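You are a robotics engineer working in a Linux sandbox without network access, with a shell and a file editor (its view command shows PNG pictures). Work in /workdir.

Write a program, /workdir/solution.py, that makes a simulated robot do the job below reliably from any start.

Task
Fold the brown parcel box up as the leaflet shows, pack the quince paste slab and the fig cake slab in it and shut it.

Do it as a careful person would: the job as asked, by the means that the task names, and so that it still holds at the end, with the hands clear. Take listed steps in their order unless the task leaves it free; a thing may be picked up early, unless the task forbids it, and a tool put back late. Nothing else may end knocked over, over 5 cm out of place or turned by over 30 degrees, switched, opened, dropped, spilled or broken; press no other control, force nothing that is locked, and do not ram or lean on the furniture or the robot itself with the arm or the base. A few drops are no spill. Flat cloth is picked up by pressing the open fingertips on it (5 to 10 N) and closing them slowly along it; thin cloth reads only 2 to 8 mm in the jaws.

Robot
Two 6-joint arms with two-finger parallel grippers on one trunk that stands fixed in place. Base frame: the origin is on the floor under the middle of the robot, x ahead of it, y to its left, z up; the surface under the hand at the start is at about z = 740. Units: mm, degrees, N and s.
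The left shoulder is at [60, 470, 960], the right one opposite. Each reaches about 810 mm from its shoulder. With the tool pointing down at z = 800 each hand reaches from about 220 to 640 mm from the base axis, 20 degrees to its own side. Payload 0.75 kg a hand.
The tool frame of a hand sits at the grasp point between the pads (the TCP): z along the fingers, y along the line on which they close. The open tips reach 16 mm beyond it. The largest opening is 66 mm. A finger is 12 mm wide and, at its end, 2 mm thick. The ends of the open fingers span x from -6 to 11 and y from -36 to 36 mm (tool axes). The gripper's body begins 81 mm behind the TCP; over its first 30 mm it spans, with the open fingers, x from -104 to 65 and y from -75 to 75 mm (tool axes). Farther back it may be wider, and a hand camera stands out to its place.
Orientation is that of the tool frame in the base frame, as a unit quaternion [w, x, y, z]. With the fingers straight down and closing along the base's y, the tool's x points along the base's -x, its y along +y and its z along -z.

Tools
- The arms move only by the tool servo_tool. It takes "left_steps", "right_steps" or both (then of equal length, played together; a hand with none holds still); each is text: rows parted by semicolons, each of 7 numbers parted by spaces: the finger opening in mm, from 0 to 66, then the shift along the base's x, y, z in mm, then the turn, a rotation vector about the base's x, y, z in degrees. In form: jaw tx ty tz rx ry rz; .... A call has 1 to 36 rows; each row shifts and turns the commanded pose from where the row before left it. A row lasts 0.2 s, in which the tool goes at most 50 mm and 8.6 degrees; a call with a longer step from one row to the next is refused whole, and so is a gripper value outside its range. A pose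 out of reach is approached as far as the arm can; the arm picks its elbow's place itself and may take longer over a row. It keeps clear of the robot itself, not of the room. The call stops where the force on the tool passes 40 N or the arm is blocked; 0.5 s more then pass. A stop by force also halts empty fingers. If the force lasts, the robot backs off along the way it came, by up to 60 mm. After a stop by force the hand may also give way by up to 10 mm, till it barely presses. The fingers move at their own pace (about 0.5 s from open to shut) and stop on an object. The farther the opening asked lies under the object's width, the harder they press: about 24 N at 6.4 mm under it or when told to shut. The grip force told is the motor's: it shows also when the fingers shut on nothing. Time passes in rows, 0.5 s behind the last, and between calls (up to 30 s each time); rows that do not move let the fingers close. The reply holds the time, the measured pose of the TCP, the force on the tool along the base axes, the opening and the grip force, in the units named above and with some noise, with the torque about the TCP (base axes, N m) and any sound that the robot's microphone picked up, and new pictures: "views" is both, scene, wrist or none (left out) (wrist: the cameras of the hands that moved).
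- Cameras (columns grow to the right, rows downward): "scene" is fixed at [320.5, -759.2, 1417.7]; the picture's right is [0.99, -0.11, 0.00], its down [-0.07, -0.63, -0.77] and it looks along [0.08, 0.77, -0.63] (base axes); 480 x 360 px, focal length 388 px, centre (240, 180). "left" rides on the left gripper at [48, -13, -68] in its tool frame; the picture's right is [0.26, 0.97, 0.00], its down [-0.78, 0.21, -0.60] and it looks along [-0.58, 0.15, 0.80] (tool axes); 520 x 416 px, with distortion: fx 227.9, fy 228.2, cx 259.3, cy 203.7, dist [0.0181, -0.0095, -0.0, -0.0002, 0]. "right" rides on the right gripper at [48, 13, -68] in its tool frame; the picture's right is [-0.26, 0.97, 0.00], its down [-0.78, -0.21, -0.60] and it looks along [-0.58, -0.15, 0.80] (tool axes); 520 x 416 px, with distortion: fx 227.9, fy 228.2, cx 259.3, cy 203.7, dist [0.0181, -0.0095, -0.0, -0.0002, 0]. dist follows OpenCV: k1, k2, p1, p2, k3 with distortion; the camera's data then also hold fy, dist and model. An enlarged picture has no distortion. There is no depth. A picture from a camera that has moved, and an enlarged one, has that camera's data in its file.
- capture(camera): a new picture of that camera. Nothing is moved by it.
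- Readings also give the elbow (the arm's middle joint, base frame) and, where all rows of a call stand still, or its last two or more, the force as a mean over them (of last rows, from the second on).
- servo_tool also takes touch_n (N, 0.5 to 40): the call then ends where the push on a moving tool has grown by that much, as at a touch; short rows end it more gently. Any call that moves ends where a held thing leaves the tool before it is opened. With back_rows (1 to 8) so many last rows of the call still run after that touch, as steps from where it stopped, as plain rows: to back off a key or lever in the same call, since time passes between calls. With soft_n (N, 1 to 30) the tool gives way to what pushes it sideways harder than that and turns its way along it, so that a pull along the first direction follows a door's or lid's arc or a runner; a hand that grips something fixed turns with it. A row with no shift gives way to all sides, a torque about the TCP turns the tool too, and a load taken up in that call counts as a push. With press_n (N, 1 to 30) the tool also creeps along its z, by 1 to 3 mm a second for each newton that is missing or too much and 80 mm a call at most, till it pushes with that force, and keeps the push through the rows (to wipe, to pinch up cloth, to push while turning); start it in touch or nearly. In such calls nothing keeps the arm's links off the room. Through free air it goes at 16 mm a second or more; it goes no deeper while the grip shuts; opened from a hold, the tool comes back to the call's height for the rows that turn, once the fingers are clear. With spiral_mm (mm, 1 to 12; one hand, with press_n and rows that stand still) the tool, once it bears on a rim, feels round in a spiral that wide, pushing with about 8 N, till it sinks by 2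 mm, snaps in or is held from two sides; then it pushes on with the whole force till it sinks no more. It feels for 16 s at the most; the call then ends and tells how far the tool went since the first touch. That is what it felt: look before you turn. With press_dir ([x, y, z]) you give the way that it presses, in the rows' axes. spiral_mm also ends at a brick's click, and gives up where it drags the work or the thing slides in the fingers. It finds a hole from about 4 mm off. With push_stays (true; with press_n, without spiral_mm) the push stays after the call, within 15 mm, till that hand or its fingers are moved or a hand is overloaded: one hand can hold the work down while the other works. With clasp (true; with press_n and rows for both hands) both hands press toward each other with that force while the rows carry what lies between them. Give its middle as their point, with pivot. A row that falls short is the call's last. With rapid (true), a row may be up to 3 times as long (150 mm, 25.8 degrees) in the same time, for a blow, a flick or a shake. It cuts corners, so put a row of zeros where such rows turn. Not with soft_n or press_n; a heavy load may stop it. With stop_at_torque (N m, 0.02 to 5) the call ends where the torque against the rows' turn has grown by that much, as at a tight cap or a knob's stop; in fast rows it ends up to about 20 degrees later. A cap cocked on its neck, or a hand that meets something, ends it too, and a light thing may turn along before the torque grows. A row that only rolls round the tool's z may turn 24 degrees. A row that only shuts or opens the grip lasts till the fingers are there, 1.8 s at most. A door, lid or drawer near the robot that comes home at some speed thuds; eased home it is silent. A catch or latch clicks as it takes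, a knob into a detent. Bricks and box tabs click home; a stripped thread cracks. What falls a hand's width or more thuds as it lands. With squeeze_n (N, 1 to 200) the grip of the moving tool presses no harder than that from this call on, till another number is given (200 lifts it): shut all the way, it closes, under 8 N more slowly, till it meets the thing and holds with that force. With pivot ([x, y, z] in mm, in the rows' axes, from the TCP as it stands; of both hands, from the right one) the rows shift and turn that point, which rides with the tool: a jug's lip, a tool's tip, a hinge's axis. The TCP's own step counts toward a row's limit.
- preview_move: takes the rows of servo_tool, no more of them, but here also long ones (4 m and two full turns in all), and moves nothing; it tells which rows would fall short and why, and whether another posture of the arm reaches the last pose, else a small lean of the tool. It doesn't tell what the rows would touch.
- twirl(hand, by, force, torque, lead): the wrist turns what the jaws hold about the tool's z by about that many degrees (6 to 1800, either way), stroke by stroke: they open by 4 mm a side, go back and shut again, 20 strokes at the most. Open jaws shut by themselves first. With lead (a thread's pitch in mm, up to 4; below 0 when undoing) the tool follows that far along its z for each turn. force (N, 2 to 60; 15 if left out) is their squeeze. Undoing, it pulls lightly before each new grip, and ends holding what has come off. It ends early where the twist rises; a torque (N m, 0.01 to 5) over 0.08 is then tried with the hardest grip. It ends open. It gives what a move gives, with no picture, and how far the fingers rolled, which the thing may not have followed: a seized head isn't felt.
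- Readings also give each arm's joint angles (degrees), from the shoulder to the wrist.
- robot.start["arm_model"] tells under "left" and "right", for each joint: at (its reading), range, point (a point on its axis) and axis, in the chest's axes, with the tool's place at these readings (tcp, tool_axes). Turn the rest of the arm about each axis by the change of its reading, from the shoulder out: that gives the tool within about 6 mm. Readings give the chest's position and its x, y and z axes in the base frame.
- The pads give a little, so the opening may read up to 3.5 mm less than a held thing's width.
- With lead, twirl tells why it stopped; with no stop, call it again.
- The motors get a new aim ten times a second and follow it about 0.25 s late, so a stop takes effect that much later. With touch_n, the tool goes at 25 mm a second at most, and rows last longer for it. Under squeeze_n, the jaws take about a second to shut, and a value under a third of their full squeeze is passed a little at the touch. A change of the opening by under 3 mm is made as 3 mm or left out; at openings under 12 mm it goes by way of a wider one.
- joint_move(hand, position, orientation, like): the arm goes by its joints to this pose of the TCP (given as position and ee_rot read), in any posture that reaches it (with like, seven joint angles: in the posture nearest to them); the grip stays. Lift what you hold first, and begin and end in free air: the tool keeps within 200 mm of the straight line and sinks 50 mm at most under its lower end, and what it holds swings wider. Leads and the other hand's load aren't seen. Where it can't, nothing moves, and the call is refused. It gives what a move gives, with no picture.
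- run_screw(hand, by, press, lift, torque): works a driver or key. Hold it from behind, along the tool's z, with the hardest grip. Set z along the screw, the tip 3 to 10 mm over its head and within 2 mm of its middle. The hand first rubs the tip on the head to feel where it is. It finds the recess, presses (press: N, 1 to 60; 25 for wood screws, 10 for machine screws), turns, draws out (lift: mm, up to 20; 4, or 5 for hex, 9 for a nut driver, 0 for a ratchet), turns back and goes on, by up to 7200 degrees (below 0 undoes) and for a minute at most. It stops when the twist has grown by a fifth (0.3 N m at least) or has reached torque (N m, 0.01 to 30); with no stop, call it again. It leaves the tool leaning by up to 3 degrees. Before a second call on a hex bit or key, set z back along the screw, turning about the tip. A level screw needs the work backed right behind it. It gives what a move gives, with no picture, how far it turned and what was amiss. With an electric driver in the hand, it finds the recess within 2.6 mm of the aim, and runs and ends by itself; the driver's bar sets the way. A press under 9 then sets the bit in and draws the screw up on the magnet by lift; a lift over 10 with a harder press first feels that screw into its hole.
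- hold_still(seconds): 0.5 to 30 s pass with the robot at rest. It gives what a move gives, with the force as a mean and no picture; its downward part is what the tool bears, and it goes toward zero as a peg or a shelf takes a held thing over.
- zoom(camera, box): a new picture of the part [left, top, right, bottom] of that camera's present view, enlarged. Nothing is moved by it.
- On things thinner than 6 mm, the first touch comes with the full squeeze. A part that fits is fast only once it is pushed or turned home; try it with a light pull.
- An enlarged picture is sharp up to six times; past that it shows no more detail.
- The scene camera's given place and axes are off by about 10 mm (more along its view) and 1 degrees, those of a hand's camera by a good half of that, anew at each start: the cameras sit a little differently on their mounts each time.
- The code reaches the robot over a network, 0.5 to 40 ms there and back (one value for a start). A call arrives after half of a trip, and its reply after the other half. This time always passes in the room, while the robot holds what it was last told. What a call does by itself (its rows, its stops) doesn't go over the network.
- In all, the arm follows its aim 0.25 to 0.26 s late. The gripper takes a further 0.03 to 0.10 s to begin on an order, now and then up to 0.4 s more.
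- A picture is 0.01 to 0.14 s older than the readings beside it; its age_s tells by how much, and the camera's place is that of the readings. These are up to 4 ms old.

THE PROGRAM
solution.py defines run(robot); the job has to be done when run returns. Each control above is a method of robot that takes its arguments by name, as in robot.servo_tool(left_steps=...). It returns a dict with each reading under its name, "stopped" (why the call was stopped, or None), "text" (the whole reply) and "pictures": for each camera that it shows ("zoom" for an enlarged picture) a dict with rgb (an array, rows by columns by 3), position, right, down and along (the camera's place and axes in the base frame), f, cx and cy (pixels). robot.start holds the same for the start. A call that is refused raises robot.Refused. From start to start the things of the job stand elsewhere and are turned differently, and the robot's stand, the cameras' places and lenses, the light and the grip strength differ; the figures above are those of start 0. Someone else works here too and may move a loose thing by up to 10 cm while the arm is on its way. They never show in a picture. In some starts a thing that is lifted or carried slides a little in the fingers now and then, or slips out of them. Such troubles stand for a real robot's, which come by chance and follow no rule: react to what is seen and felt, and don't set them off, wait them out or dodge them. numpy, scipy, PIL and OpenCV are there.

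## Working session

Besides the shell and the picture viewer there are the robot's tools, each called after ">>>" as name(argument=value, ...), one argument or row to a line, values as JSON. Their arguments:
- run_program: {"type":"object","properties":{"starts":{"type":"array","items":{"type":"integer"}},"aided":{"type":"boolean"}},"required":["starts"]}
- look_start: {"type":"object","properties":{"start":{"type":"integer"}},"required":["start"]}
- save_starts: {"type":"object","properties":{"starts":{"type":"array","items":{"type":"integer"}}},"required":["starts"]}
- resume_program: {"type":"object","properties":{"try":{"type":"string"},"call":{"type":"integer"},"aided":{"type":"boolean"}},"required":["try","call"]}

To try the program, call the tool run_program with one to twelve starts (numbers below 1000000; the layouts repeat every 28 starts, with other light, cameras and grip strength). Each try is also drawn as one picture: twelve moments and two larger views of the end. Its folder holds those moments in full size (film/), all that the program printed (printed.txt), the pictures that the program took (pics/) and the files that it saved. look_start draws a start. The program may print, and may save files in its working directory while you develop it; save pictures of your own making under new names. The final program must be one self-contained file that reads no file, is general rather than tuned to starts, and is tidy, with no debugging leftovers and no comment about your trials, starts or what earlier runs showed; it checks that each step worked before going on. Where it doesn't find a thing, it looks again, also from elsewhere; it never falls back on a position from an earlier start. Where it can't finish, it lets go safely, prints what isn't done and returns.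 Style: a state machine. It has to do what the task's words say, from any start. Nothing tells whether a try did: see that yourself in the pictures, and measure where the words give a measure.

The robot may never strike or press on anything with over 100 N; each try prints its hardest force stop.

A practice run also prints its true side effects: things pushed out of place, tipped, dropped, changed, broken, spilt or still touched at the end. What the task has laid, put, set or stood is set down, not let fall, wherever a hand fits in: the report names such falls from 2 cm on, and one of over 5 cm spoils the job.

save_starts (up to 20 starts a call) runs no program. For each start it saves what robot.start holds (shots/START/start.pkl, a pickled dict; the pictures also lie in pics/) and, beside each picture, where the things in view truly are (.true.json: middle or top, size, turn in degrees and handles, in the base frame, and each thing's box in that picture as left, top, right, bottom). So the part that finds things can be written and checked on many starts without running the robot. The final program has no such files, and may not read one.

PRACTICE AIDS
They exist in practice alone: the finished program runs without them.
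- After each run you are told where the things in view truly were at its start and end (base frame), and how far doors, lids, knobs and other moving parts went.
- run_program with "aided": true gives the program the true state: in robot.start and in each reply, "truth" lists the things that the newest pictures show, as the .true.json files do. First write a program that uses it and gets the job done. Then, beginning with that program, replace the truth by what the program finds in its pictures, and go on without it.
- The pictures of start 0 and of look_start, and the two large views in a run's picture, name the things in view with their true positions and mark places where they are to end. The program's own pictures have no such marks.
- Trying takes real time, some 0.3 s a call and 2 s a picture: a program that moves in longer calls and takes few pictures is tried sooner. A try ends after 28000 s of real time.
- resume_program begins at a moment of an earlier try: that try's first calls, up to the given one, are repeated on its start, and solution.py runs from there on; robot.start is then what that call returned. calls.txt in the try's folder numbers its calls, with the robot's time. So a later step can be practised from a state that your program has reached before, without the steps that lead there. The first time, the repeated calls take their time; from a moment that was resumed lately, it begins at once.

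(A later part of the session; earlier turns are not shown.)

```bash
cd /workdir && cat src/c_vision.py
```

```text
# ---------------------------------------------------------------- seeing

class View:
    """One picture, freed of distortion, with the camera's pose (R, p) and simple colour maps."""

    def __init__(self, picture, camera):
        self.camera = camera
        self.f = float(picture['f'])
        self.centre = np.array([picture['cx'], picture['cy']], float)
        self.rgb = picture['rgb']
        if picture.get('dist') is not None:
            K = np.array([[self.f, 0, self.centre[0]], [0, picture['fy'], self.centre[1]], [0, 0, 1]])
            square = K.copy()
            square[1, 1] = self.f
            self.rgb = cv2.undistort(self.rgb, K, np.asarray(picture['dist'], float), None, square)
        self.R = nearest_rotation(np.column_stack([picture['right'], picture['down'], picture['along']]))
        self.p = np.array(picture['position'], float)
        self.told = (self.R, self.p)
        r, g, b = cv2.split(cv2.GaussianBlur(self.rgb.astype(np.float32), (0, 0), 0.7))
        total = r + g + b + 12
        self.light, self.warm, self.red, self.contrast = total / 3, (r - b) / total, (r - g) / total, r - b
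        self.card = ((self.warm > 0.07) & (self.light > 45) & (self.red < 0.75 * self.warm)).astype(np.float32)
        self.table = ((self.warm < 0) & (self.light > 45)).astype(np.float32)

    def project(self, points, pose=None):
        R, p = pose or (self.R, self.p)
        local = (points - p) @ R
        return self.centre - 0.5 + self.f * local[..., :2] / np.maximum(local[..., 2:], 5), local[..., 2]

    def on_level(self, xy, height):
        """Where the rays through these pixels meet a level plane at that height over the table."""
        rays = np.c_[(xy - self.centre + 0.5) / self.f, np.ones(len(xy))] @ self.R.T
        return (self.p + rays * (TABLE + height - self.p[2]) / np.minimum(rays[:, 2:], -1e-3))[:, :2]

    @staticmethod
    def sample(image, xy):
        xy = xy.astype(np.float32)
        return cv2.remap(image, xy[..., 0], xy[..., 1], cv2.INTER_LINEAR, borderMode=cv2.BORDER_CONSTANT)

    def paint(self, mask, polygon):
        depth = (polygon - self.p) @ self.R[:, 2] - 10
        kept = []
        for i in range(len(polygon)):
            j = (i + 1) % len(polygon)
            if depth[i] > 0:
                kept.append(polygon[i])
            if depth[i] * depth[j] < 0:
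                kept.append(polygon[i] + (polygon[j] - polygon[i]) * depth[i] / (depth[i] - depth[j]))
        if len(kept) > 2:
            cv2.fillPoly(mask, [np.round(self.project(np.array(kept))[0] * 8).astype(np.int32)], 1, shift=3)

    def silhouette(self, places):
        mask = np.zeros(self.warm.shape, np.uint8)
        for name in NAMES:
            for z in (0, CARD):
                self.paint(mask, outline(places, name, z))
        return mask.astype(np.float32)

    def match(self, places, reach):
        """Pair points on the model's silhouette with card-to-table steps up to reach pixels away."""
        def pixels(flat, z):
            return self.project(to_room(places, EDGE_PANEL, np.c_[flat, np.full(len(flat), z)]))

        (under, depth), (over, _), (ahead, _) = pixels(EDGE_AT, 0), pixels(EDGE_AT, CARD), pixels(EDGE_AT + EDGE_DIR, CARD)
        along = ahead - over
        length = np.maximum(np.linalg.norm(along, axis=1), 1e-6)
        normal = np.c_[along[:, 1], -along[:, 0]] / length[:, None]
        mask = self.silhouette(places)
        gap = 2.5 + np.abs(((over - under) * normal).sum(1))[:, None] / 2
        plus, minus = (self.sample(mask, ((under + over) / 2 + s * gap * normal)[None])[0] for s in (1, -1))
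        normal *= np.where(plus > minus, -1, 1)[:, None]
        upper = ((over - under) * normal).sum(1) > 0
        edge = np.where(upper[:, None], over, under)
        inside = ((edge > 3) & (edge < np.array(mask.shape[::-1]) - 4)).all(1)
        index = np.nonzero((np.minimum(plus, minus) < 0.1) & inside & (depth > 20) & (length * depth / self.f > 0.2))[0]
        if not len(index):
            return index, np.zeros((0, 3)), np.zeros((0, 2)), np.zeros((0, 2))
        k = np.arange(-reach - 3, reach + 4)
        line = edge[index, None] + k[None, :, None] * normal[index, None]
        card, table = self.sample(self.card, line) > 0.5, self.sample(self.table, line) > 0.5
        value = self.sample(self.contrast, line)
        clean = card[:, :-6] & card[:, 1:-5] & table[:, 5:-1] & table[:, 6:]
        score = np.where(clean, (value[:, 2:-4] - value[:, 4:-2]) / (1 + (k[3:-3] / reach) ** 2), 0)
        row, best = np.arange(len(index)), score.argmax(1)
        high, low = value[row, best + 1], value[row, best + 5]
        part = sum(np.clip((value[row, best + m] - low) / np.maximum(high - low, 1), 0, 1) for m in (2, 3, 4))
        found = edge[index] + (k[best + 3] - 1.5 + part)[:, None] * normal[index]
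        got = score[row, best] > 0
        index = index[got]
        return EDGE_PANEL[index], np.c_[EDGE_AT[index], CARD * upper[index]], found[got], normal[index]

    def misfit(self, places, matches, pose=None):
        panel, points, found, normal = matches
        return ((self.project(to_room(places, panel, points), pose)[0] - found) * normal).sum(1)


def robust_step(residual, x, sigma, width):
    """One Gauss-Newton step on pixel residuals, with a Cauchy loss and a zero-mean prior on x."""
    r = residual(x)
    J = np.column_stack([(residual(x + 0.02 * e) - r) / 0.02 for e in np.eye(len(x))])
    step = np.zeros(len(x))
    for scale in (3, 3, 1, 1, 1, 1):
        w = 0.25 / width ** 2 / (1 + ((r + J @ step) / (scale * width)) ** 2)
        A = J.T @ (J * w[:, None]) + np.diag(1 / sigma ** 2)
        step = -np.linalg.solve(A, J.T @ (w * r) + x / sigma ** 2)
    return x + step, np.sqrt(np.diag(np.linalg.inv(A)))


def fit_box(box, views, free, camera_sigmas, reaches):
    """Fit the values named in free (name -> prior spread) and each camera's pose to the silhouettes.

    Returns the new box state, the spread left on each value and the number of edge points that agree."""
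    keys = list(free)
    sigma = np.r_[[free[k] for k in keys], np.repeat(camera_sigmas, 3)]
    start = [(v.R, v.p) for v in views]

    def state(x):
        return {**box, **{k: box.get(k, 0) + d for k, d in zip(keys, x)}}

    def pose(x, i):
        d = x[len(keys) + 6 * i:][:6]
        return rotv(d[3:]) @ start[i][0], start[i][1] + d[:3]

    def residual(x):
        places = placed(state(x))
        return np.concatenate([v.misfit(places, v.matches, pose(x, i)) for i, v in enumerate(views)])

    x = np.zeros(len(sigma))
    for reach in reaches:
        places = placed(state(x))
        for v in views:
            v.matches = v.match(places, reach)
        x, spread = robust_step(residual, x, sigma, max(0.8, reach / 4))
        for i, v in enumerate(views):
            v.R, v.p = pose(x, i)
    return state(x), dict(zip(keys, spread)), int((np.abs(residual(x)) < 1.2).sum())


def overlap(box, views):
    """How much more card than table the views show inside the box's silhouette."""
    places = placed(box)
    return sum(float(np.vdot(v.silhouette(places), v.card - v.table)) for v in views)


def climb(box, views):
    """Move the box about until its silhouette covers the most card and the least table."""
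    best = overlap(box, views)
    for scale in (24, 8, 3):
        for _ in range(20):
            trials = [{**box, key: box[key] + scale * step} for key in ('x', 'y', 'yaw')
                      for step in ((0.3, -0.3) if key == 'yaw' else (1, -1))]
            scores = [overlap(trial, views) for trial in trials]
            if max(scores) <= best:
                break
            best, box = max(scores), trials[int(np.argmax(scores))]
    return box


def track_box(box, views, moved):
    """The box's new state, and the spread left on it, after the creases named in moved were worked."""
    for _ in range(2):
        for key in moved:
            angles = sorted(range(0, 121, 4), key=lambda a: abs(a - box.get(key, 0)))
            box = max(({**box, key: a} for a in angles), key=lambda state: overlap(state, views) - 2 * abs(state[key] - angles[0]))
        box = climb(box, views)
    free = {'x': 5, 'y': 5, 'yaw': 2, **{key: 2 for key in NAMES if box.get(key, 0) > 3}, **{key: 8 for key in moved}}
    sigmas = [(0.7, 0.25) if view.camera in HANDS else (1.0, 0.05) for view in views]
    return fit_box(box, views, free, sigmas, (12, 8, 5, 4, 3))


CELL = 4.0
GRID_X, GRID_Y = np.arange(-100, 900, CELL), np.arange(-700, 700, CELL)


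def from_above(view, image, height):
    """An image of the view laid on a level grid (rows along x, columns along y) at that height."""
    grid = np.stack(np.broadcast_arrays(GRID_X[:, None], GRID_Y[None, :], TABLE + height), -1)
    xy, depth = view.project(grid)
    return view.sample(image, xy) * (depth > 20)


def search_blank(views):
    """Coarse place of the flat blank: the best overlap of its shape with card-coloured parts of the table."""
    evidence = sum(from_above(v, v.card - v.table, CARD) for v in views).astype(np.float32)
    half = 80
    best = (0, None)
    for yaw in range(-180, 180, 4):
        places = placed({'x': 0, 'y': 0, 'yaw': yaw})
        shape = np.zeros((2 * half + 1,) * 2, np.uint8)
        for name in NAMES:
            cv2.fillPoly(shape, [np.round(outline(places, name, 0)[:, 1::-1] / CELL + half).astype(np.int32)], 1)
        rim = cv2.dilate(shape, np.ones((15, 15), np.uint8))
        score = cv2.matchTemplate(evidence, 2 * shape.astype(np.float32) - rim, cv2.TM_CCORR)
        i, j = np.unravel_index(score.argmax(), score.shape)
        if score[i, j] > max(best[0], 0.25 * shape.sum()):
            best = (score[i, j], {'x': GRID_X[i + half], 'y': GRID_Y[j + half], 'yaw': float(yaw)})
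    return best[1]



SLABS = ('quince paste slab', 'fig cake slab')
SLAB_TOP = 21


def find_slabs(view, height=SLAB_TOP):
    """Slab name -> (x, y, yaw), found by the pale label on its orange or dark brown top at that height."""
    blue = cv2.GaussianBlur(view.rgb[..., 2].astype(np.float32), (0, 0), 0.5)
    pale = (blue > 0.6 * cv2.dilate(blue, np.ones((15, 15)))).astype(np.uint8)
    found = {}
    for contour in cv2.findContours(pale, cv2.RETR_LIST, cv2.CHAIN_APPROX_NONE)[0]:
        if cv2.contourArea(contour, True) > -30:
            continue
        points = view.on_level(contour[:, 0], height).astype(np.float32)
        (x, y), (long, wide), yaw = cv2.minAreaRect(points)
        if long < wide:
            long, wide, yaw = wide, long, yaw + 90
        if not (50 < long < 66 and 26 < wide < 36 and cv2.contourArea(cv2.convexHull(points)) > 0.92 * long * wide):
            continue
        beside = np.array([[u, v, 0] for u in (-35, 35) for v in (-12, 0, 12)]) @ rotv([0, 0, yaw]).T
        red = np.median(view.sample(view.red, view.project(beside + [x, y, TABLE + height])[0][None]))
        if red > 0.11:
            found[SLABS[int(red < 0.22)]] = np.array([x, y, yaw])
    return found
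```

```bash
cd /workdir && cat src/d_arms.py
```

```text
# ---------------------------------------------------------------- moving

JOINTS = [0, 1, 3, 4, 5, 6]
DEAD_BAND = np.array([0.22, 0.9, 0.45, 0.12, 0.2, 0.15])  # degrees that friction keeps each joint behind its aim
STIFFNESS = np.array([2200, 3200, 5000, 1200, 5000, 300.0])  # N mm for each degree off the aim


class Hitch(Exception):
    """A step could not be carried through."""


class Arm:
    """Kinematics of one arm from the robot's own model."""

    def __init__(self, model, chest):
        self.at = np.array(model['at'])[JOINTS]
        self.range = np.array(model['range'])[JOINTS]
        self.points = np.array(model['point'])[JOINTS] + chest
        self.axes = np.array([unit(model['axis'][i]) for i in JOINTS])
        self.tcp = np.array(model['tcp']) + chest
        self.tool = nearest_rotation(np.array(model['tool_axes']).T)

    def forward(self, q, jacobian=False):
        R, t, axes, points = np.eye(3), np.zeros(3), [], []
        for axis, point, turn in zip(self.axes, self.points, q - self.at):
            axes.append(R @ axis)
            points.append(R @ point + t)
            Q = rotv(axis * turn)
            R, t = R @ Q, R @ (point - Q @ point) + t
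        p, R = R @ self.tcp + t, R @ self.tool
        if not jacobian:
            return p, R
        return p, R, np.hstack([np.radians(np.cross(axes, p - np.array(points))), axes]).T

    def inverse(self, p, R, q):
        weight = np.array([1, 1, 1, 3, 3, 3.0])
        for _ in range(60):
            now, axes, J = self.forward(q, True)
            error = np.r_[p - now, log_rot(R @ axes.T)] * weight
            if np.linalg.norm(error) < 0.02:
                break
            J = J * weight[:, None]
            step = np.linalg.solve(J.T @ J + 0.01 * np.eye(6), J.T @ error)
            q = np.clip(q + step * min(1, 15 / np.abs(step).max()), self.range[:, 0], self.range[:, 1])
        return q, np.linalg.norm(error)


class Hand:
    """One hand. Poses are those of the point midway between the fingertips, corrected by the calibration:
    tip and axes are where it is, aim and R where it was last sent."""

    def __init__(self, name, start):
        self.name = name
        self.arm = Arm(start['arm_model'][name], np.array(start['chest position'], float))
        self.offset, self.mount = np.zeros(6), np.zeros(6)
        self.lag = np.zeros(6)
        self.jaw = min(66, round(start[name + '_opening']))
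        self.read(start)
        self.sync()

    def read(self, reply):
        self.told = (np.array(reply[self.name + '_position'], float), quat_rot(reply[self.name + '_ee_rot']))
        self.joints = self.arm.inverse(*self.told, np.array(reply[self.name + '_joint angles'])[JOINTS])[0]
        p, self.axes = self.arm.forward(self.joints + self.offset)
        self.tip = p + self.axes @ TIP
        self.force = np.array(reply[self.name + '_ft_force'])
        self.opening = reply[self.name + '_opening']

    def sync(self):
        """Take the place where the hand has come to rest as its aim."""
        self.q, self.aim, self.R = self.joints, self.tip, self.axes
        self.push = np.zeros(3)
        self.command = self.arm.forward(self.q + self.lag)

    def path(self, way, mm, deg):
        """Cut way points (tip, axes, jaw, push; None keeps the last) into steps of at most mm, deg and 3 N."""
        last, steps = (self.aim, self.R, self.jaw, self.push), []
        for point in way:
            p, R, _, force = last
            last = q, Q, jaw, push = [old if new is None else new for old, new in zip(last, (*point, None, None, None))]
            turn = log_rot(Q @ R.T)
            n = int(np.ceil(max(1, np.linalg.norm(q - p) / mm, np.linalg.norm(turn) / deg, np.linalg.norm(push - force) / 3)))
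            steps += [(p + (q - p) * i / n, rotv(turn * i / n) @ R, jaw, force + (push - force) * i / n)
                      for i in range(1, n + 1)]
        return steps

    def rows(self, steps):
        """Servo rows for the steps. Each joint is led by as much as it gives under the push that the fingertips are
        to exert, and by its dead band in the way that it last turned."""
        rows = []
        for tip, R, jaw, push in steps:
            q, miss = self.arm.inverse(tip - R @ TIP, R, self.q + self.offset)
            J = self.arm.forward(q, True)[2]
            lead = (np.degrees(J[:3].T @ push) + J[3:].T @ np.cross(R @ TIP, push)) / STIFFNESS
            q = q - self.offset
            watch(self, q, miss, tip)  # DEV
            self.lag = np.clip(self.lag + (q - self.q) * DEAD_BAND / 0.08, -DEAD_BAND, DEAD_BAND)
            p, Q = self.arm.forward(q + lead + self.lag)
            shift, turn = p - self.command[0], log_rot(Q @ self.command[1].T)
            part = 1 / max(1, np.linalg.norm(shift) / 49, np.linalg.norm(turn) / 8.5)
            rows.append(' '.join(f'{value:.3f}' for value in (jaw, *(part * shift), *(part * turn))))
            self.command = (self.command[0] + part * shift, rotv(part * turn) @ self.command[1])
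            self.q, self.aim, self.R, self.jaw, self.push = q, tip, R, jaw, push
        return ';'.join(rows)

    def camera_pose(self, view, offset, mount):
        p, R = self.arm.forward(view.joints + offset)
        return R @ rotv(mount[3:]) @ view.in_tool[0], p + R @ (view.in_tool[1] + mount[:3])


class Rig:
    """Both hands and the cameras."""

    def __init__(self, robot):
        self.robot = robot
        self.reply = robot.start
        self.hands = {name: Hand(name, robot.start) for name in HANDS}
        self.first_scene, self.scene_shift = robot.start['pictures']['scene'], np.zeros(6)

    def take(self, reply):
        self.reply = reply
        for hand in self.hands.values():
            hand.read(reply)

    def move(self, ways, mm=30, deg=6, free=False, **options):
        """Run way points for one or both hands. Card that slides out from between the fingers ends a call; the way
        is then taken up again. Any other stop is a hitch."""
        paths = {name: self.hands[name].path(way, mm, deg) for name, way in ways.items()}
        count = max(len(path) for path in paths.values())
        for path in paths.values():
            path += [path[-1]] * (count - len(path))
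        done = 0
        while done < count:
            rows = {name + '_steps': self.hands[name].rows(path[done:done + 36]) for name, path in paths.items()}
            self.take(self.robot.servo_tool(**rows, **options))
            remark(self)  # DEV
            stop = self.reply['stopped']
            if not stop:
                done += 36
                continue
            self.take(self.robot.hold_still(seconds=0.5))
            for hand in self.hands.values():
                hand.lag = np.zeros(6)
                hand.sync()
            row = re.search(r'row (\d+)', stop)
            if 'left the tool' not in stop or not row:
                raise Hitch(stop)
            done += max(1, int(row.group(1)) - 1)
        if free:
            for name in paths:
                self.hands[name].sync()

    def view(self, camera, picture=None):
        """A view from that camera, placed by the calibration."""
        if picture is None:
            reply = self.robot.capture(camera=camera)
            note_truth(reply)  # DEV
            picture = reply['pictures'][camera]
        view = View(picture, camera)
        if camera in HANDS:
            hand = self.hands[camera]
            p, R = hand.told
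            view.joints, view.in_tool = hand.joints, (R.T @ view.R, R.T @ (view.p - p))
            view.R, view.p = hand.camera_pose(view, hand.offset, hand.mount)
        else:
            view.R, view.p = rotv(self.scene_shift[3:]) @ view.R, view.p + self.scene_shift[:3]
        return view

    def close_view(self, point, radius):
        """An enlarged view from the scene camera of the room round a point."""
        whole = self.view('scene', self.first_scene)
        size = np.array(whole.rgb.shape[1::-1])
        centre, depth = whole.project(point)
        half = np.minimum(radius * whole.f / depth * np.array([1, 0.75]), size / 2)
        centre = np.clip(centre, half, size - half)
        reply = self.robot.zoom(camera='scene', box=[int(value) for value in (*(centre - half), *(centre + half))])
        note_truth(reply)  # DEV
        return self.view('scene', reply['pictures']['zoom'])

    def calibrate(self, box, views):
        """Find joint offsets, camera mounts and the blank's place from views already matched to the blank.

        Returns the blank's place and the worst view's median misfit in pixels."""
        arm_sigma = [1, 0.5, 0.5, 2, 2, 2] + [6] * 3 + [0.5] * 3
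        sigma = np.array([50, 50, 20] + arm_sigma * 2 + [12] * 3 + [1] * 3)

        def state(x):
            return {'x': box['x'] + x[0], 'y': box['y'] + x[1], 'yaw': box['yaw'] + x[2]}

        def misfits(x):
            places, out = placed(state(x)), []
            for v in views:
                if v.camera in HANDS:
                    own = x[3 + 12 * HANDS.index(v.camera):]
                    pose = self.hands[v.camera].camera_pose(v, own[:6], own[6:12])
                else:
                    pose = rotv(x[30:33]) @ v.told[0], v.told[1] + x[27:30]
                out.append(v.misfit(places, v.matches, pose))
            return out

        x = np.zeros(len(sigma))
        for width in (8, 2, 0.8):
            x, _ = robust_step(lambda x: np.concatenate(misfits(x)), x, sigma, width)
        for i, hand in enumerate(self.hands.values()):
            hand.offset, hand.mount = x[3 + 12 * i:][:6], x[9 + 12 * i:][:6]
            hand.read(self.reply)
            hand.sync()
        self.scene_shift = x[27:33]
        return state(x), max(np.median(np.abs(m)) for m in misfits(x))
```

```bash
cd /workdir && cat src/e_work.py
```

```text
# ---------------------------------------------------------------- working on card

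STILL = (None,)
SLACK = np.zeros(3)
OTHER = {'left': 'right', 'right': 'left'}
CLEAR = 250  # fingertips this high over the table pass over everything


def lean(hand, toward_u=0.0, outward=0.0, spin=0.0):
    """Tool axes pointing down, the wrist leaning ahead and to its own side; at spin 0 the camera faces the robot."""
    s = SIDE[hand]
    back = np.array([sind(toward_u), s * sind(outward), np.sqrt(1 - sind(toward_u) ** 2 - sind(outward) ** 2)])
    return frame(-back, x=[-cosd(spin), s * sind(spin), 0])


def astride(inward, R, jaw=66):
    """From the outer fingertip to the middle between the tips."""
    return jaw / 2 * np.sign(R[:, 1] @ inward) * R[:, 1]


def sprung_back(peak):
    """The angle at which a crease rests after it was bent to the peak."""
    return 0.57 * (peak - 14)


class Fold:
    """A panel that turns about its crease, which yields at that moment (N mm). Flat, it points against inward;
    at 90 degrees it points up."""

    def __init__(self, crease, inward, length, moment, up=UP):
        self.crease, self.inward, self.length, self.moment, self.up = crease, inward, length, moment, up

    def turn(self, angle):
        return rotv(np.cross(self.up, self.inward) * angle)

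    def directions(self, angle):
        """Away from the crease, and the way the panel turns."""
        return self.turn(angle) @ -self.inward, self.turn(angle) @ self.up

    def at(self, angle, radius=None, side=0):
        """Point in the panel (side 0) or on its outer face (side 1), at its edge unless a radius is given."""
        radial, onward = self.directions(angle)
        return self.crease + (self.length if radius is None else radius) * radial - side * CARD / 2 * onward

    def push(self, angle, turning, pressing):
        """Push at the edge; its parts round the crease and toward it are shares of what makes the crease yield."""
        radial, onward = self.directions(angle)
        return self.moment / self.length * (turning * onward - pressing * radial)


class Bench:
    """The rig, the box as it was last seen, and the moves that all the steps of the job are made of."""

    def __init__(self, robot):
        self.rig = Rig(robot)
        self.hands = self.rig.hands
        self.box = None

    @property
    def axes(self):
        return rotv([0, 0, self.box['yaw']])

    def at(self, u, v, z):
        return self.axes @ [u, v, z] + [self.box['x'], self.box['y'], TABLE]

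    def angle(self, name):
        return self.box.get(name, 0)

    def on_panel(self, name, u, v, z, **angles):
        """Room place of a point of the flat blank, and the panel's turn, with some creases at other angles."""
        R, t = placed({**self.box, **angles})[name]
        return R @ [u, v, z] + t, R

    def lean(self, name, *angles):
        return self.axes @ lean(name, *angles)

    def look(self, *moved, hands=HANDS):
        """Update the box from new pictures; moved names the creases that may be far from their last angles."""
        views = [self.rig.view(name) for name in hands] + [self.rig.close_view(self.at(50, 0, 50), 330)]
        self.box, spread, count = track_box(self.box, views, moved)
        report(self, views, spread, count)  # DEV

    def way_to(self, name, tip, R, jaw, height=110):
        """Way points up to a height over the table, across, and down to a pose; a long spin goes the way the wrist can."""
        hand = self.hands[name]
        start, end = (np.r_[p[:2], max(p[2], TABLE + height)] for p in (hand.aim, tip))
        first, last = ((np.degrees(np.arctan2(SIDE[name] * Q[1, 0], -Q[0, 0])) + 125) % 360 - 125 for Q in (hand.R, R))
        middle = [((start + end) / 2, lean(name, 0, 10, (first + last) / 2))] if abs(last - first) > 120 else []
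        return [(start, None, None, SLACK), *middle, (end, R, jaw), (tip,), STILL]

    def travel(self, name, tip, R, jaw, height=110):
        self.rig.move({name: self.way_to(name, tip, R, jaw, height)}, mm=40, deg=8, free=True, squeeze_n=200)

    def stand_back(self, names=HANDS):
        """Take the hands up and away to where their cameras see the whole box."""
        ways = {}
        for name in names:
            hand = self.hands[name]
            post = np.array([self.box['x'] - 30, self.box['y'] + SIDE[name] * 190, TABLE + CLEAR])
            ways[name] = [(hand.tip, None, None, SLACK), (hand.tip + 15 * UP,)] if hand.tip[2] < TABLE + CLEAR - 20 else []
            rise = self.way_to(name, post, lean(name, 0, 0, 10), 66, CLEAR)
            ways[name] += rise + [STILL]
        self.rig.move(ways, mm=40, deg=8, free=True, squeeze_n=200)

    def let_go(self, name, jaw=30):
        hand = self.hands[name]
        self.rig.move({name: [(hand.tip, None, None, SLACK), (None, None, jaw), STILL, STILL, (hand.tip - 60 * hand.axes[:, 2],)]}, mm=20)

    def hold(self, name, u, v, R, force=17, height=110):
        """Pin the card to the table with the shut fingertips."""
        spot = self.at(u, v, CARD + 0.5)
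        self.travel(name, spot + 14 * UP, R, 0, height)
        self.rig.move({name: [(spot, R), (None, None, None, -force * UP), STILL]}, mm=5)

    def work(self, name, way, mm=9, deg=6, **options):
        """Run way points that push on the card. If the other hand pins it, that one meets the level part of the push."""
        path, other = self.hands[name].path(way, mm, deg), self.hands[OTHER[name]]
        ways = {name: path}
        if other.push[2] < -1:
            ways[other.name] = [(None, None, None, np.r_[-0.8 * push[:2], other.push[2]]) for *_, push in path]
        self.rig.move(ways, mm + 1, deg + 1, **options)

    def scoop(self, name, fold, R, peak=46):
        """Give a flat panel a first bend: the outer finger lands beside its edge, presses on the edge and lifts it."""
        hand, shift = self.hands[name], astride(fold.inward, R) + (5 * abs(R[2, 0]) + 0.7 - CARD / 2) * UP

        def ramp(height):
            return fold.at(0) + shift - (4.5 + 1.2 * height) * fold.inward + height * UP

        self.travel(name, ramp(14), R, 66)
        self.rig.move({name: [(ramp(7), R), STILL]}, mm=5, free=True)
        self.rig.move({name: [(ramp(1.5), R), STILL]}, mm=5, free=True)
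        self.rig.move({name: [(ramp(0), R), (fold.at(0) + shift,)]}, mm=2)
        print('   down', self.axes.T @ (hand.tip - hand.aim))  # DEV
        way = [(fold.at(a) + shift, R, 66, fold.push(a, min(1, a / 8), 1.9)) for a in (0, 2, 4, 8, *range(16, peak + 1, 6))]
        self.work(name, way)
        peek(self, name, 'scooped')  # DEV
        rest = fold.at(sprung_back(peak)) + shift
        self.work(name, [(rest, R, 66, SLACK), (rest - 8 * fold.inward + 10 * UP,)])

    def fold_over(self, name, fold, R, rest, peak, depth=15, once_under=None):
        """Get the outer finger under a bent panel's edge, push the panel round to the peak and ease it back."""
        along, end = R[:, 2], max(rest, sprung_back(peak))
        flush = np.degrees(np.arctan2(-along[2], along @ fold.inward))
        first = min(depth, (fold.at(rest, side=1)[2] - TABLE - 4) / -along[2] - 5 * abs(R[2, 0]))

        def place(a, load=0.0, gap=0.0, height=0.0):
            deep = np.interp(a, [rest + 15, max(flush, rest + 16)], [first, depth])
            finger = fold.at(a, side=1) + deep * along if a < flush else fold.at(a, fold.length - deep, 1)
            jaw = np.interp(a, [35, 75, 120], [66, 32, 22])
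            return finger + astride(fold.inward, R, jaw) - gap * fold.inward + height * UP, R, jaw, fold.push(a, load, load / 2)

        if np.linalg.norm(self.hands[name].aim - place(rest)[0]) > 45:
            self.travel(name, *place(rest, 0, 11, 30)[:3])
        self.rig.move({name: [place(rest, 0, 11, 8), STILL]}, free=True)
        self.work(name, [place(rest, 0, 11), place(rest)])
        if once_under:
            once_under()
        way = [place(a, min(1, (a - rest) / (0.75 * rest + 14))) for a in (*np.arange(rest + 6, peak - 4, 8), peak)]
        self.work(name, way + [STILL], squeeze_n=10)
        peek(self, name, 'peak')  # DEV
        way = [place(a, (a - end) / (peak - end)) for a in np.linspace(peak, end, 7)[1:]]
        self.work(name, way + [place(end, 0, 8, 20), place(end, 0, 14, 50), STILL], mm=15)

    def twist(self, folds, poses, peak):
        """Pinch the flat tabs on both sides of an upright panel. Each hand in turn bends its tab; the other holds."""
        def grip(name, angle, away=0):
            R = folds[name].turn(angle) @ poses[name]
            return folds[name].at(angle) - away * R[:, 2], R

        self.rig.move({h: self.way_to(h, *grip(h, 0, 50), 40, 130) for h in folds}, mm=40, deg=8, free=True, squeeze_n=200)
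        self.rig.move({h: [grip(h, 0), STILL] for h in folds}, mm=15)
        self.rig.move({h: [(None, None, 0), STILL] for h in folds})
        rest = sprung_back(peak) - 5
        for name in folds:
            peek(self, name, 'pinched')  # DEV
            self.rig.move({name: [grip(name, a) for a in np.linspace(0, peak, 20)] + [STILL]}, deg=8)
            peek(self, name, 'twisted')  # DEV
            self.rig.move({name: [grip(name, a) for a in np.linspace(peak, rest, 11)]}, deg=8)
        self.rig.move({h: [(None, None, 30), STILL, STILL, grip(h, rest, 60)] for h in folds})

    def crimp(self, folds, poses, radius=32):
        """Push bent tabs round with one finger and pinch them flat against their panel, which the other finger backs.

        Returns the gap that was left between the fingers of each hand."""
        def place(name, angle, gap=0, away=0):
            fold, R = folds[name], poses[name]
            finger = fold.at(angle, radius, 1) - (4 + gap) * fold.inward
            jaw = radius * sind(max(angle, 90)) + np.interp(angle, [90, 150], [10, 3])
            return finger - jaw / 2 * fold.up - away * R[:, 2], R, jaw

        self.rig.move({h: self.way_to(h, *place(h, 45, 16, 55), 130) for h in folds}, mm=40, deg=8, free=True, squeeze_n=200)
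        self.rig.move({h: [place(h, 45, 16), STILL] for h in folds}, mm=15)
        peek(self, 'left', 'beside')  # DEV
        self.rig.move({h: [place(h, a) for a in range(45, 151, 7)] + [STILL] for h in folds}, mm=6)
        peek(self, 'left', 'round')  # DEV
        self.rig.move({h: [(*place(h, 172)[:2], 0), STILL, STILL] for h in folds}, squeeze_n=16)
        for h in folds: peek(self, h, 'crimped')  # DEV
        gaps = {h: self.hands[h].opening for h in folds}
        self.rig.move({h: [place(h, a) for a in range(150, 79, -10)] + [place(h, 80, 12), place(h, 80, 12, 60)] for h in folds},
                      squeeze_n=200)
        return gaps
```

```bash
cd /workdir && cat src/f_job.py
```

```text
# ---------------------------------------------------------------- the steps of the job

SURVEY = (((-50, 150, 250), (0, 0, 0)), ((-10, 150, 150), (0, 20, 0)), ((50, 160, 120), (20, 38, 0)),
          ((30, 150, 120), (10, 25, 50)), ((60, 150, 140), (0, 0, 95)), ((60, 150, 150), (-22, 0, 45)),
          ((0, 150, 150), (0, 10, -40)), ((-30, 190, CLEAR), (0, 0, 10)))
NEAR, FAR = 305, 378  # x of the box: flat it must stay clear of the leaflet, later its front must clear the robot


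class Job(Bench):
    def survey(self):
        """Look at the flat blank from several sides and calibrate the arms and cameras on it."""
        rig = self.rig
        views = [rig.view(c, rig.reply['pictures'][c]) for c in (*HANDS, 'scene')]
        box = search_blank(views)
        box, _, _ = fit_box(box, views, {'x': 30, 'y': 30, 'yaw': 5}, [(12, 2.5)] * 3, (30, 24, 16, 10))
        self.box, kept = box, []
        for (dx, dy, z), angles in SURVEY:
            rig.move({h: [(np.array([box['x'] + dx, box['y'] + SIDE[h] * dy, TABLE + z]), lean(h, *angles), 66), STILL, STILL]
                      for h in HANDS}, mm=40, deg=7.5, free=True, views='wrist')
            kept += [rig.view(h, rig.reply['pictures'][h]) for h in HANDS]
        kept.append(rig.close_view(self.at(50, 0, 50), 330))
        counts = [fit_box(box, [v], {}, [(15, 4)], (36, 30, 24, 16, 10, 6, 4, 3))[2] for v in kept]
        self.box, worst = rig.calibrate(box, [v for v, n in zip(kept, counts) if n > 60])
        print(counts, 'worst', worst)  # DEV
        self.look()

    def lies_at(self, x):
        return abs(self.box['x'] - x) < 7 and abs(self.box['y']) < 12 and abs(self.box['yaw']) < 3

    def drag(self, x):
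        """Slide the blank under both hands till it lies straight ahead of the robot."""
        start, goal = dict(self.box), {'x': x, 'y': 0, 'yaw': 0}
        u = np.clip(122 * np.tan(np.radians(start['yaw'])), -42, 42)

        def spot(name, z):
            return self.at(SIDE[name] * u, SIDE[name] * (122 - abs(u) / 2), z), lean(name, 0, 3, 15), 0

        self.rig.move({h: self.way_to(h, *spot(h, 18)) for h in HANDS}, mm=40, deg=8, free=True, squeeze_n=200)
        ways = {h: [spot(h, CARD + 0.5), (None, None, None, -7 * UP), STILL] for h in HANDS}
        ends = {h: spot(h, 0)[0] for h in HANDS}
        for part in np.linspace(0, 1, 9)[1:]:
            self.box = {**start, **{key: start[key] + part * (goal[key] - start[key]) for key in goal}}
            for h in HANDS:
                pull = spot(h, 0)[0] - ends[h]
                ways[h].append((*spot(h, CARD + 0.5), 2 * pull / max(np.linalg.norm(pull), 1) - 7 * UP))
                ends[h] = spot(h, 0)[0]
        self.rig.move({h: way + [STILL] for h, way in ways.items()}, mm=6)
        self.stand_back()
        self.look()

    def crease_back_ear(self, name):
        """Fold a back ear flat onto the back wall, so that it springs back to stand upright."""
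        s, ear = SIDE[name], name + ' back ear'
        self.hold(OTHER[name], 84, -s * 35, self.lean(OTHER[name], 0, 28, 0))
        fold = Fold(self.at(84, s * 95, CARD / 2), self.axes @ [0, -s, 0], 52, 160)
        if self.angle(ear) < 14:
            self.scoop(name, fold, self.lean(name, 0, 8, 0), 52)
        self.fold_over(name, fold, self.lean(name, 0, 25, 0), max(20, self.angle(ear)), 169)
        self.stand_back()
        self.look(ear)

    def ear_grip(self, name, angle, tilt, spin):
        """Pose that pinches a back ear near its tip, with the back wall at that angle."""
        tip, _ = self.on_panel(f'{name} back ear', 76 + spin / 18, SIDE[name] * 134, CARD / 2, back=angle, **{f'{name} back ear': 90})
        return tip, self.lean(name, tilt, 0, spin)

    def crease_back(self):
        """Turn the back wall up by both its ears, as far as the wrists can follow, and ease it back to rest."""
        start = self.angle('back')
        peak = min(94, start + 68)
        rest = sprung_back(peak - 4) + 3

        def grips(angle, load=0.0, away=0.0):
            poses = {h: self.ear_grip(h, angle, 22 - (angle - start), 0) for h in HANDS}
            return {h: (tip - away * R[:, 2], R, None, -load * UP) for h, (tip, R) in poses.items()}

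        self.rig.move({h: self.way_to(h, *grips(start, 0, 45)[h][:2], 36, 130) for h in HANDS}, mm=40, deg=8, free=True, squeeze_n=200)
        self.rig.move({h: [grips(start)[h], STILL] for h in HANDS}, mm=15)
        self.rig.move({h: [(None, None, 0), STILL] for h in HANDS})
        peek(self, 'left', 'pinched')  # DEV
        up = [grips(a, np.interp(a, [start, start + 8, peak], [0, 2, 6])) for a in np.linspace(start, peak, 17)[1:]]
        self.rig.move({h: [step[h] for step in up] + [STILL] for h in HANDS})
        peek(self, 'left', 'raised')  # DEV
        down = [grips(a, np.interp(a, [rest, peak], [1, 6])) for a in np.linspace(peak, rest, 13)[1:]]
        self.rig.move({h: [step[h] for step in down] + [STILL] for h in HANDS})
        peek(self, 'left', 'eased')  # DEV
        self.rig.move({h: [(None, None, 36), STILL, STILL, grips(rest, 0, 70)[h]] for h in HANDS})
        self.stand_back()
        self.look('back')

    def front_fold(self, v):
        return Fold(self.at(-56.5, v, CARD / 2), self.axes @ [1, 0, 0], 64.9, 400)

    def crease_front(self):
        """Lift the front wall off the table and push it nearly upright."""
        self.hold('right', -25, 0, self.lean('right', 18, 24, -90), height=140)
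        fold, R = self.front_fold(22), self.lean('left', -6, 18, 90)
        if self.angle('front') < 14:
            self.scoop('left', fold, R)
        self.fold_over('left', fold, R, max(18, self.angle('front')), 80)
        self.stand_back()
        self.look('front')

    def stand_front(self, peak):
        """Fold the front wall down over the floor, so far that it springs back to stand upright."""
        self.hold('right', 33, -17, self.lean('right', 7, 20, -90), 19, 140)
        self.fold_over('left', self.front_fold(35), self.lean('left', -12, 22, 90), self.angle('front'), peak)
        self.stand_back()
        self.look('front')

    def front_ear_folds(self):
        folds = {}
        for h, s in SIDE.items():
            crease, R = self.on_panel('front', -90, s * 95, CARD / 2)
            folds[h] = Fold(crease, self.axes @ [0, -s, 0], 39, 160, R[:, 2])
        return folds

    def bend_front_ears(self):
        self.twist(self.front_ear_folds(), {h: self.lean(h, self.angle('front') - 90, 0, -90) for h in HANDS}, 132)
        self.stand_back()
        self.look('front', *(h + ' front ear' for h in HANDS))

    def fold_front_ears(self):
        gaps = self.crimp(self.front_ear_folds(), {h: self.lean(h, self.angle('front') - 85, 15, -90) for h in HANDS})
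        self.box.update({h + ' front ear': 90 for h in HANDS if gaps[h] > 4})
        self.stand_back()
        self.look('front', *(h + ' front ear' for h in HANDS))

    def front_grip(self, name, tipped=0):
        """Pose that pinches the front wall upright, with the box tipped back by that angle."""
        heel, Q = self.at(56.5, 0, 0), rotv(self.axes[:, 1] * tipped)
        return heel + Q @ (self.at(-59, -SIDE[name] * 20, 40) - heel), Q @ self.lean(name, -3, 10, -90)

    def wall_grip(self, name, tipped=0):
        """Pose that pinches that hand's finished side wall, with the box tipped toward it by about that angle."""
        heel, Q = self.at(0, SIDE[name] * 99.7, 0), rotv(self.axes[:, 0] * SIDE[name] * (4 - tipped))
        return heel + Q @ (self.at(-18, SIDE[name] * 95, 20) - heel), Q @ self.lean(name, -4, 0, 180)

    def pinch(self, name, grip):
        spot, R = grip(name)
        self.travel(name, spot - (TABLE + 85 - spot[2]) * R[:, 2], R, 66, 130)
        self.rig.move({name: [(spot, R), STILL]}, mm=15)
        self.rig.move({name: [(None, None, 0), STILL, STILL, (None, None, None, -9 * UP)]})

    def crease_side(self, name, grip):
        """The other hand tips the box up by that grip, so that a finger gets under the flat side, and holds it
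        down while the finger pushes the side nearly upright."""
        s, other = SIDE[name], OTHER[name]

        def hold_down():
            peek(self, name, 'under')  # DEV
            self.rig.move({other: [grip(other), (None, None, None, -9 * UP), STILL]}, mm=8, deg=3)
            peek(self, name, 'lowered')  # DEV

        self.pinch(other, grip)
        self.rig.move({other: [(None, None, None, SLACK), grip(other, 13), STILL]}, mm=8, deg=3)
        fold = Fold(self.at(-30, s * 98.2, CARD / 2), self.axes @ [0, -s, 0], 136.4, 230)
        self.fold_over(name, fold, self.lean(name, 0, 33, 0), 8, 92, once_under=hold_down)
        self.stand_back([name])
        self.look(name + ' outer', hands=[name])

    def back_grip(self, name, angle, start, away=0.0):
        tip, R = self.ear_grip(name, angle, np.interp(angle, [start, 88], [18, -20]), 180)
        return tip - away * R[:, 2], R, None, -np.interp(angle, [start + 5, 88], [0, 11]) * UP

    def raise_back(self, name):
        """Pinch that hand's back ear and hold the back wall upright by it."""
        start = self.angle('back')
        self.travel(name, *self.back_grip(name, start, start, 45)[:2], 36, 140)
        self.rig.move({name: [self.back_grip(name, start, start), STILL]}, mm=15)
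        self.rig.move({name: [(None, None, 0), STILL]})
        peek(self, name, 'pinched')  # DEV
        self.rig.move({name: [self.back_grip(name, a, start) for a in np.linspace(start, 88, 14)[1:]] + [STILL]})
        peek(self, name, 'raised')  # DEV

    def brace(self, name):
        """Lay a finger across that hand's front ear and draw the front wall up by it, till the other finger lands on
        the back ear. The two ears then form an arch with the hand as its keystone."""
        s, R, start = SIDE[name], self.lean(name, -12, 50, -102.5), self.angle('front')

        def place(angle):
            return self.on_panel(name + ' front ear', -109.7, s * 136.3, CARD / 2, front=angle)[0] + self.axes @ [23.5, -s * 17.5, 0]

        def push(angle):
            return self.axes @ rotv([0, angle - 52, 0]) @ [(angle - start) / 10, 0, -10]

        self.travel(name, place(start) + 15 * UP, R, 18, 130)
        way = [(place(a), R, None, push(a)) for a in np.linspace(start, 87, 8)]
        self.rig.move({name: [(place(start), R), way[0]]}, mm=5); peek(self, name, 'landed')  # DEV
        self.rig.move({name: way + [(None, None, None, -20 * UP), STILL]}, mm=5)
        peek(self, name, 'braced')  # DEV

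    def fork(self, name, v, z, tilt, jaw, finger=1):
        """Pose astride a side wall, by the place of the outer fingertip (finger 1) or the inner one (-1)."""
        s = SIDE[name]
        R = self.lean(name, 0, tilt, np.interp(tilt, [12, 25], [180, np.interp(v, [140, 235], [166, 140])]))
        return self.at(-18, s * v, z) + finger * astride(self.axes @ [0, -s, 0], R, jaw), R, jaw

    def side_edge(self, name):
        """Distance and angle of a side's free edge from the crease of its outer wall."""
        s = SIDE[name]
        _, v, z = self.axes.T @ (self.on_panel(name + ' inner', 0, s * 231.8, CARD / 2)[0] - self.at(0, s * 98.2, CARD / 2))
        return np.hypot(v, z), np.degrees(np.arctan2(z, s * v))

    def roll_side(self, name):
        """Push a side up and over its ears with the inner finger; the outer one keeps the outer wall upright."""
        rig, (length, start) = self.rig, self.side_edge(name)

        def under_edge(a, gap=0, height=0):
            depth, jaw = np.interp(a, [start, 85], [14, 20]), np.interp(a, [start, 85], [24, 66])
            return self.fork(name, 100.7 + length * cosd(a) + gap, 1.5 + length * sind(a) - depth + height, 28, jaw, -1)

        def between(outer, inner):
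            v, z = np.subtract(inner, outer)
            return self.fork(name, *outer, np.degrees(np.arctan2(z, -v)), min(66, np.hypot(v, z)))

        self.travel(name, *under_edge(start, 20, 10), 150)
        rig.move({name: [under_edge(start, 15)] + [under_edge(a) for a in np.linspace(start, 90, 8)] + [STILL]}, mm=15)
        peek(self, name, 'upright')  # DEV
        over = (((132, 78), (74, 109)), ((114, 61), (56, 92)), ((99, 54), (51, 80)))
        rig.move({name: [between(*tips) for tips in over] + [STILL]}, mm=8)
        peek(self, name, 'broken')  # DEV
        down = (((99.5, 38), (50, 57)), ((99.7, 29), (58, 40)), ((99.7, 23), (68, 30)), ((99.7, 17), (72, 19)), ((99.7, 9), (71, 9)))
        rig.move({name: [between(*tips) for tips in down] + [STILL]}, mm=5, deg=3, free=True)
        peek(self, name, 'down')  # DEV
        hand = self.hands[name]
        wall = hand.tip - astride(self.axes @ [0, -SIDE[name], 0], hand.axes, hand.opening - 9)
        rig.move({name: [(wall, self.lean(name, 0, 3, 180), 0), STILL, STILL]}, mm=5, squeeze_n=200)
        peek(self, name, 'pinch')  # DEV

    def lock_side(self, name):
        """From the pinch on a rolled side, press down and lean the outer finger on its top till the tabs click in."""
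        s, tip, R = SIDE[name], self.hands[name].tip, self.lean(name, 0, 0, 180)
        corner = np.r_[tip[:2], TABLE + 67] + self.axes @ [0, s * 4.5, 0]
        for tilt in (0, 6, 10, 14, 18):
            Q = rotv(self.axes[:, 0] * s * tilt)
            spot = corner + Q @ (tip - corner - self.axes @ [0, s * max(0, tilt - 5) * 0.48, 0])
            self.rig.move({name: [(spot, Q @ R, 0, -14 * UP), STILL]}, deg=2)
            peek(self, name, f'tilt {tilt}')  # DEV
            if 'click' in self.rig.reply.get('heard', ''):
                return True
        return False

    def slab_grip(self, name, slab):
        """Pose that takes a slab across its width, with the hand leaning as it has to beside the lid."""
        x, y, yaw = slab
        least = np.interp(x, [320, 400], [-45, -5])
        spin = (-SIDE[name] * yaw - least) % 180 + least
        return np.array([x, y, TABLE + 8]), rotv(UP * SIDE[name] * (180 - spin)) @ lean(name, -12, 0, 180)

    def pick_up(self, slab):
        """Take a slab gently; the hand looks at it again from close above before it goes down. Returns the hand."""
        name = HANDS[int(self.slabs[slab][1] < 0)]
        for _ in range(3):
            spot, R = self.slab_grip(name, self.slabs[slab])
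            self.travel(name, spot + 45 * UP, R, 66, 0)
            seen = find_slabs(self.rig.view(name))
            print('   slab', seen, TRUTH.get(slab, {}).get('centre'), TRUTH.get(slab, {}).get('yaw'))  # DEV
            if slab not in seen:
                raise Hitch(f'the {slab} is not where it was')
            shift, self.slabs[slab] = seen[slab] - self.slabs[slab], seen[slab]
            if np.hypot(*shift[:2]) < 8 and abs(sind(shift[2])) < 0.1:
                break
        spot, R = spot + np.r_[shift[:2], 0], rotv(UP * ((shift[2] + 90) % 180 - 90)) @ R
        self.rig.move({name: [(spot + 25 * UP, R), (spot,), STILL]}, mm=10)
        self.rig.move({name: [(None, None, 0), STILL, STILL]}, squeeze_n=4)
        peek(self, name, 'gripped')  # DEV
        return name

    def pack(self, slab):
        name = self.pick_up(slab)
        hand = self.hands[name]
        spot = self.at(3, SIDE[name] * (58 - hand.opening / 2), hand.tip[2] - TABLE + CARD)
        R = self.lean(name, -12, 0, 180)
        beside = self.at(-30, SIDE[name] * 300, 105)
        way = [(hand.aim + 97 * UP,), (beside, R), (self.at(-10, SIDE[name] * 37, 105),), (spot + 80 * UP,), STILL]
        self.rig.move({name: way}, mm=25, deg=7, free=True)
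        peek(self, name, 'over')  # DEV
        self.rig.move({name: [(spot + 8 * UP, R), STILL]}, mm=15, free=True)
        self.rig.move({name: [(spot, R, None, -1.5 * UP), STILL]}, mm=4)
        peek(self, name, 'in')  # DEV
        self.rig.move({name: [(None, None, min(66, hand.opening + 10), SLACK), STILL, STILL, (spot + 95 * UP,)]}, mm=20)

    def wing_folds(self):
        folds = {}
        for h, s in SIDE.items():
            crease, R = self.on_panel('lid', 188, s * 87.2, CARD / 2)
            folds[h] = Fold(crease, self.axes @ [0, -s, 0], 40, 250, R[:, 2])
        return folds, {h: self.lean(h, 90 - self.angle('back') - self.angle('lid'), 30, 90) for h in HANDS}

    def bend_wings(self):
        self.twist(*self.wing_folds(), 125)
        self.stand_back()
        self.look(*(h + ' wing' for h in HANDS))

    def fold_wings(self):
        self.crimp(*self.wing_folds())
        self.stand_back()
        self.look(*(h + ' wing' for h in HANDS))

    def steady(self, name):
        """Hold the box down with both fingertips on the top of that hand's side wall, clear of the lid's way."""
        spot, R = self.at(-12, SIDE[name] * 93, 73), self.lean(name, 0, 56, -90)
        self.travel(name, spot + 12 * UP, R, 66, 130)
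        self.rig.move({name: [(spot, R), (None, None, None, -20 * UP), STILL]}, mm=5)
        peek(self, name, 'steady')  # DEV

    def flap_fold(self, lid):
        crease, R = self.on_panel('lid', 231.4, 25, CARD / 2, lid=lid)
        return Fold(crease, -R[:, 0], 44, 420, R[:, 2])

    def bend_flap(self):
        """Pinch the flap and swing it level; then the upper finger pushes it on round."""
        self.steady('left')
        fold, rig = self.flap_fold(self.angle('lid')), self.rig
        start = 90 - self.angle('back') - self.angle('lid')

        def pinch(a):
            return fold.at(a), self.lean('right', start - 0.88 * a, 0, 90)

        def finger(a, gap=0):
            R = self.lean('right', start - np.interp(a, [90, 140], [76, 60]), 0, 90)
            return fold.at(a, side=1) + astride(fold.inward, R, 26) - gap * R[:, 2], R, 26

        self.travel('right', fold.at(0) + 35 * UP, pinch(0)[1], 40, CLEAR + 10)
        rig.move({'right': [pinch(0), STILL]}, mm=15)
        rig.move({'right': [(None, None, 0), STILL]})
        peek(self, 'right', 'pinched')  # DEV
        rig.move({'right': [pinch(a) for a in np.linspace(0, 88, 15)] + [STILL]})
        snap(self, 'level')  # DEV
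        rig.move({'right': [finger(a) for a in np.linspace(92, 142, 11)] + [STILL]})
        snap(self, 'round')  # DEV
        rig.move({'right': [finger(a) for a in np.linspace(135, 70, 8)] + [finger(70, 40)]})

    def fold_flap(self):
        fold = self.flap_fold(self.angle('lid'))
        return self.crimp({'right': fold}, {'right': self.lean('right', 90 - self.angle('back') - self.angle('lid'), 0, 90)})

    def shut_lid(self):
        """One finger brings the lid down, the other keeps the flap bent in till it is behind the front wall."""
        rig, upright = self.rig, 90 - self.angle('back')

        def fork(lid, flap=115, away=0):
            fold, tilt = self.flap_fold(upright + lid), np.interp(lid, [0, 68], [10, -42])
            R, front = self.lean('right', tilt, 0, 90), fold.at(flap, 37, 1)
            jaw = ((front - fold.crease) @ fold.up + CARD / 2) / cosd(lid + tilt) + np.interp(flap, [106, 115], [16, 0])
            return front - astride(fold.up, R, jaw) - away * R[:, 2], R, jaw, (lid - start) / 18 * fold.up + fold.push(flap, (flap - 70) / 50, 0)

        def press(lid, force):
            tilt, jaw, u = (np.interp(lid, [68, 82], ends) for ends in ([-42, -25], [40, 50], [201, 210]))
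            R = self.lean('right', tilt, 0, 90)
            return self.on_panel('lid', u, 25, 0, lid=upright + lid)[0] + astride(-self.axes[:, 0], R, jaw), R, jaw, -force * UP

        start = self.angle('lid') - upright
        self.travel('right', *fork(start, 70, 35)[:3], 238)
        rig.move({'right': [fork(start, 70, 10), STILL]}, mm=8, free=True)
        rig.move({'right': [fork(start, a) for a in range(70, 116, 9)] + [STILL]}, mm=8)
        snap(self, 'fork')  # DEV
        rig.move({'right': [fork(a) for a in np.linspace(start, 66, 14)] + [STILL]})
        snap(self, '68')  # DEV
        rig.move({'right': [press(a, 6) for a in (68, 70, 73, 76, 79, 82)] + [STILL]})
        snap(self, '82')  # DEV
        rig.move({'right': [press(a, 6) for a in (85, 88, 90)] + [press(90, 12), STILL]})
        snap(self, 'pressed')  # DEV
```

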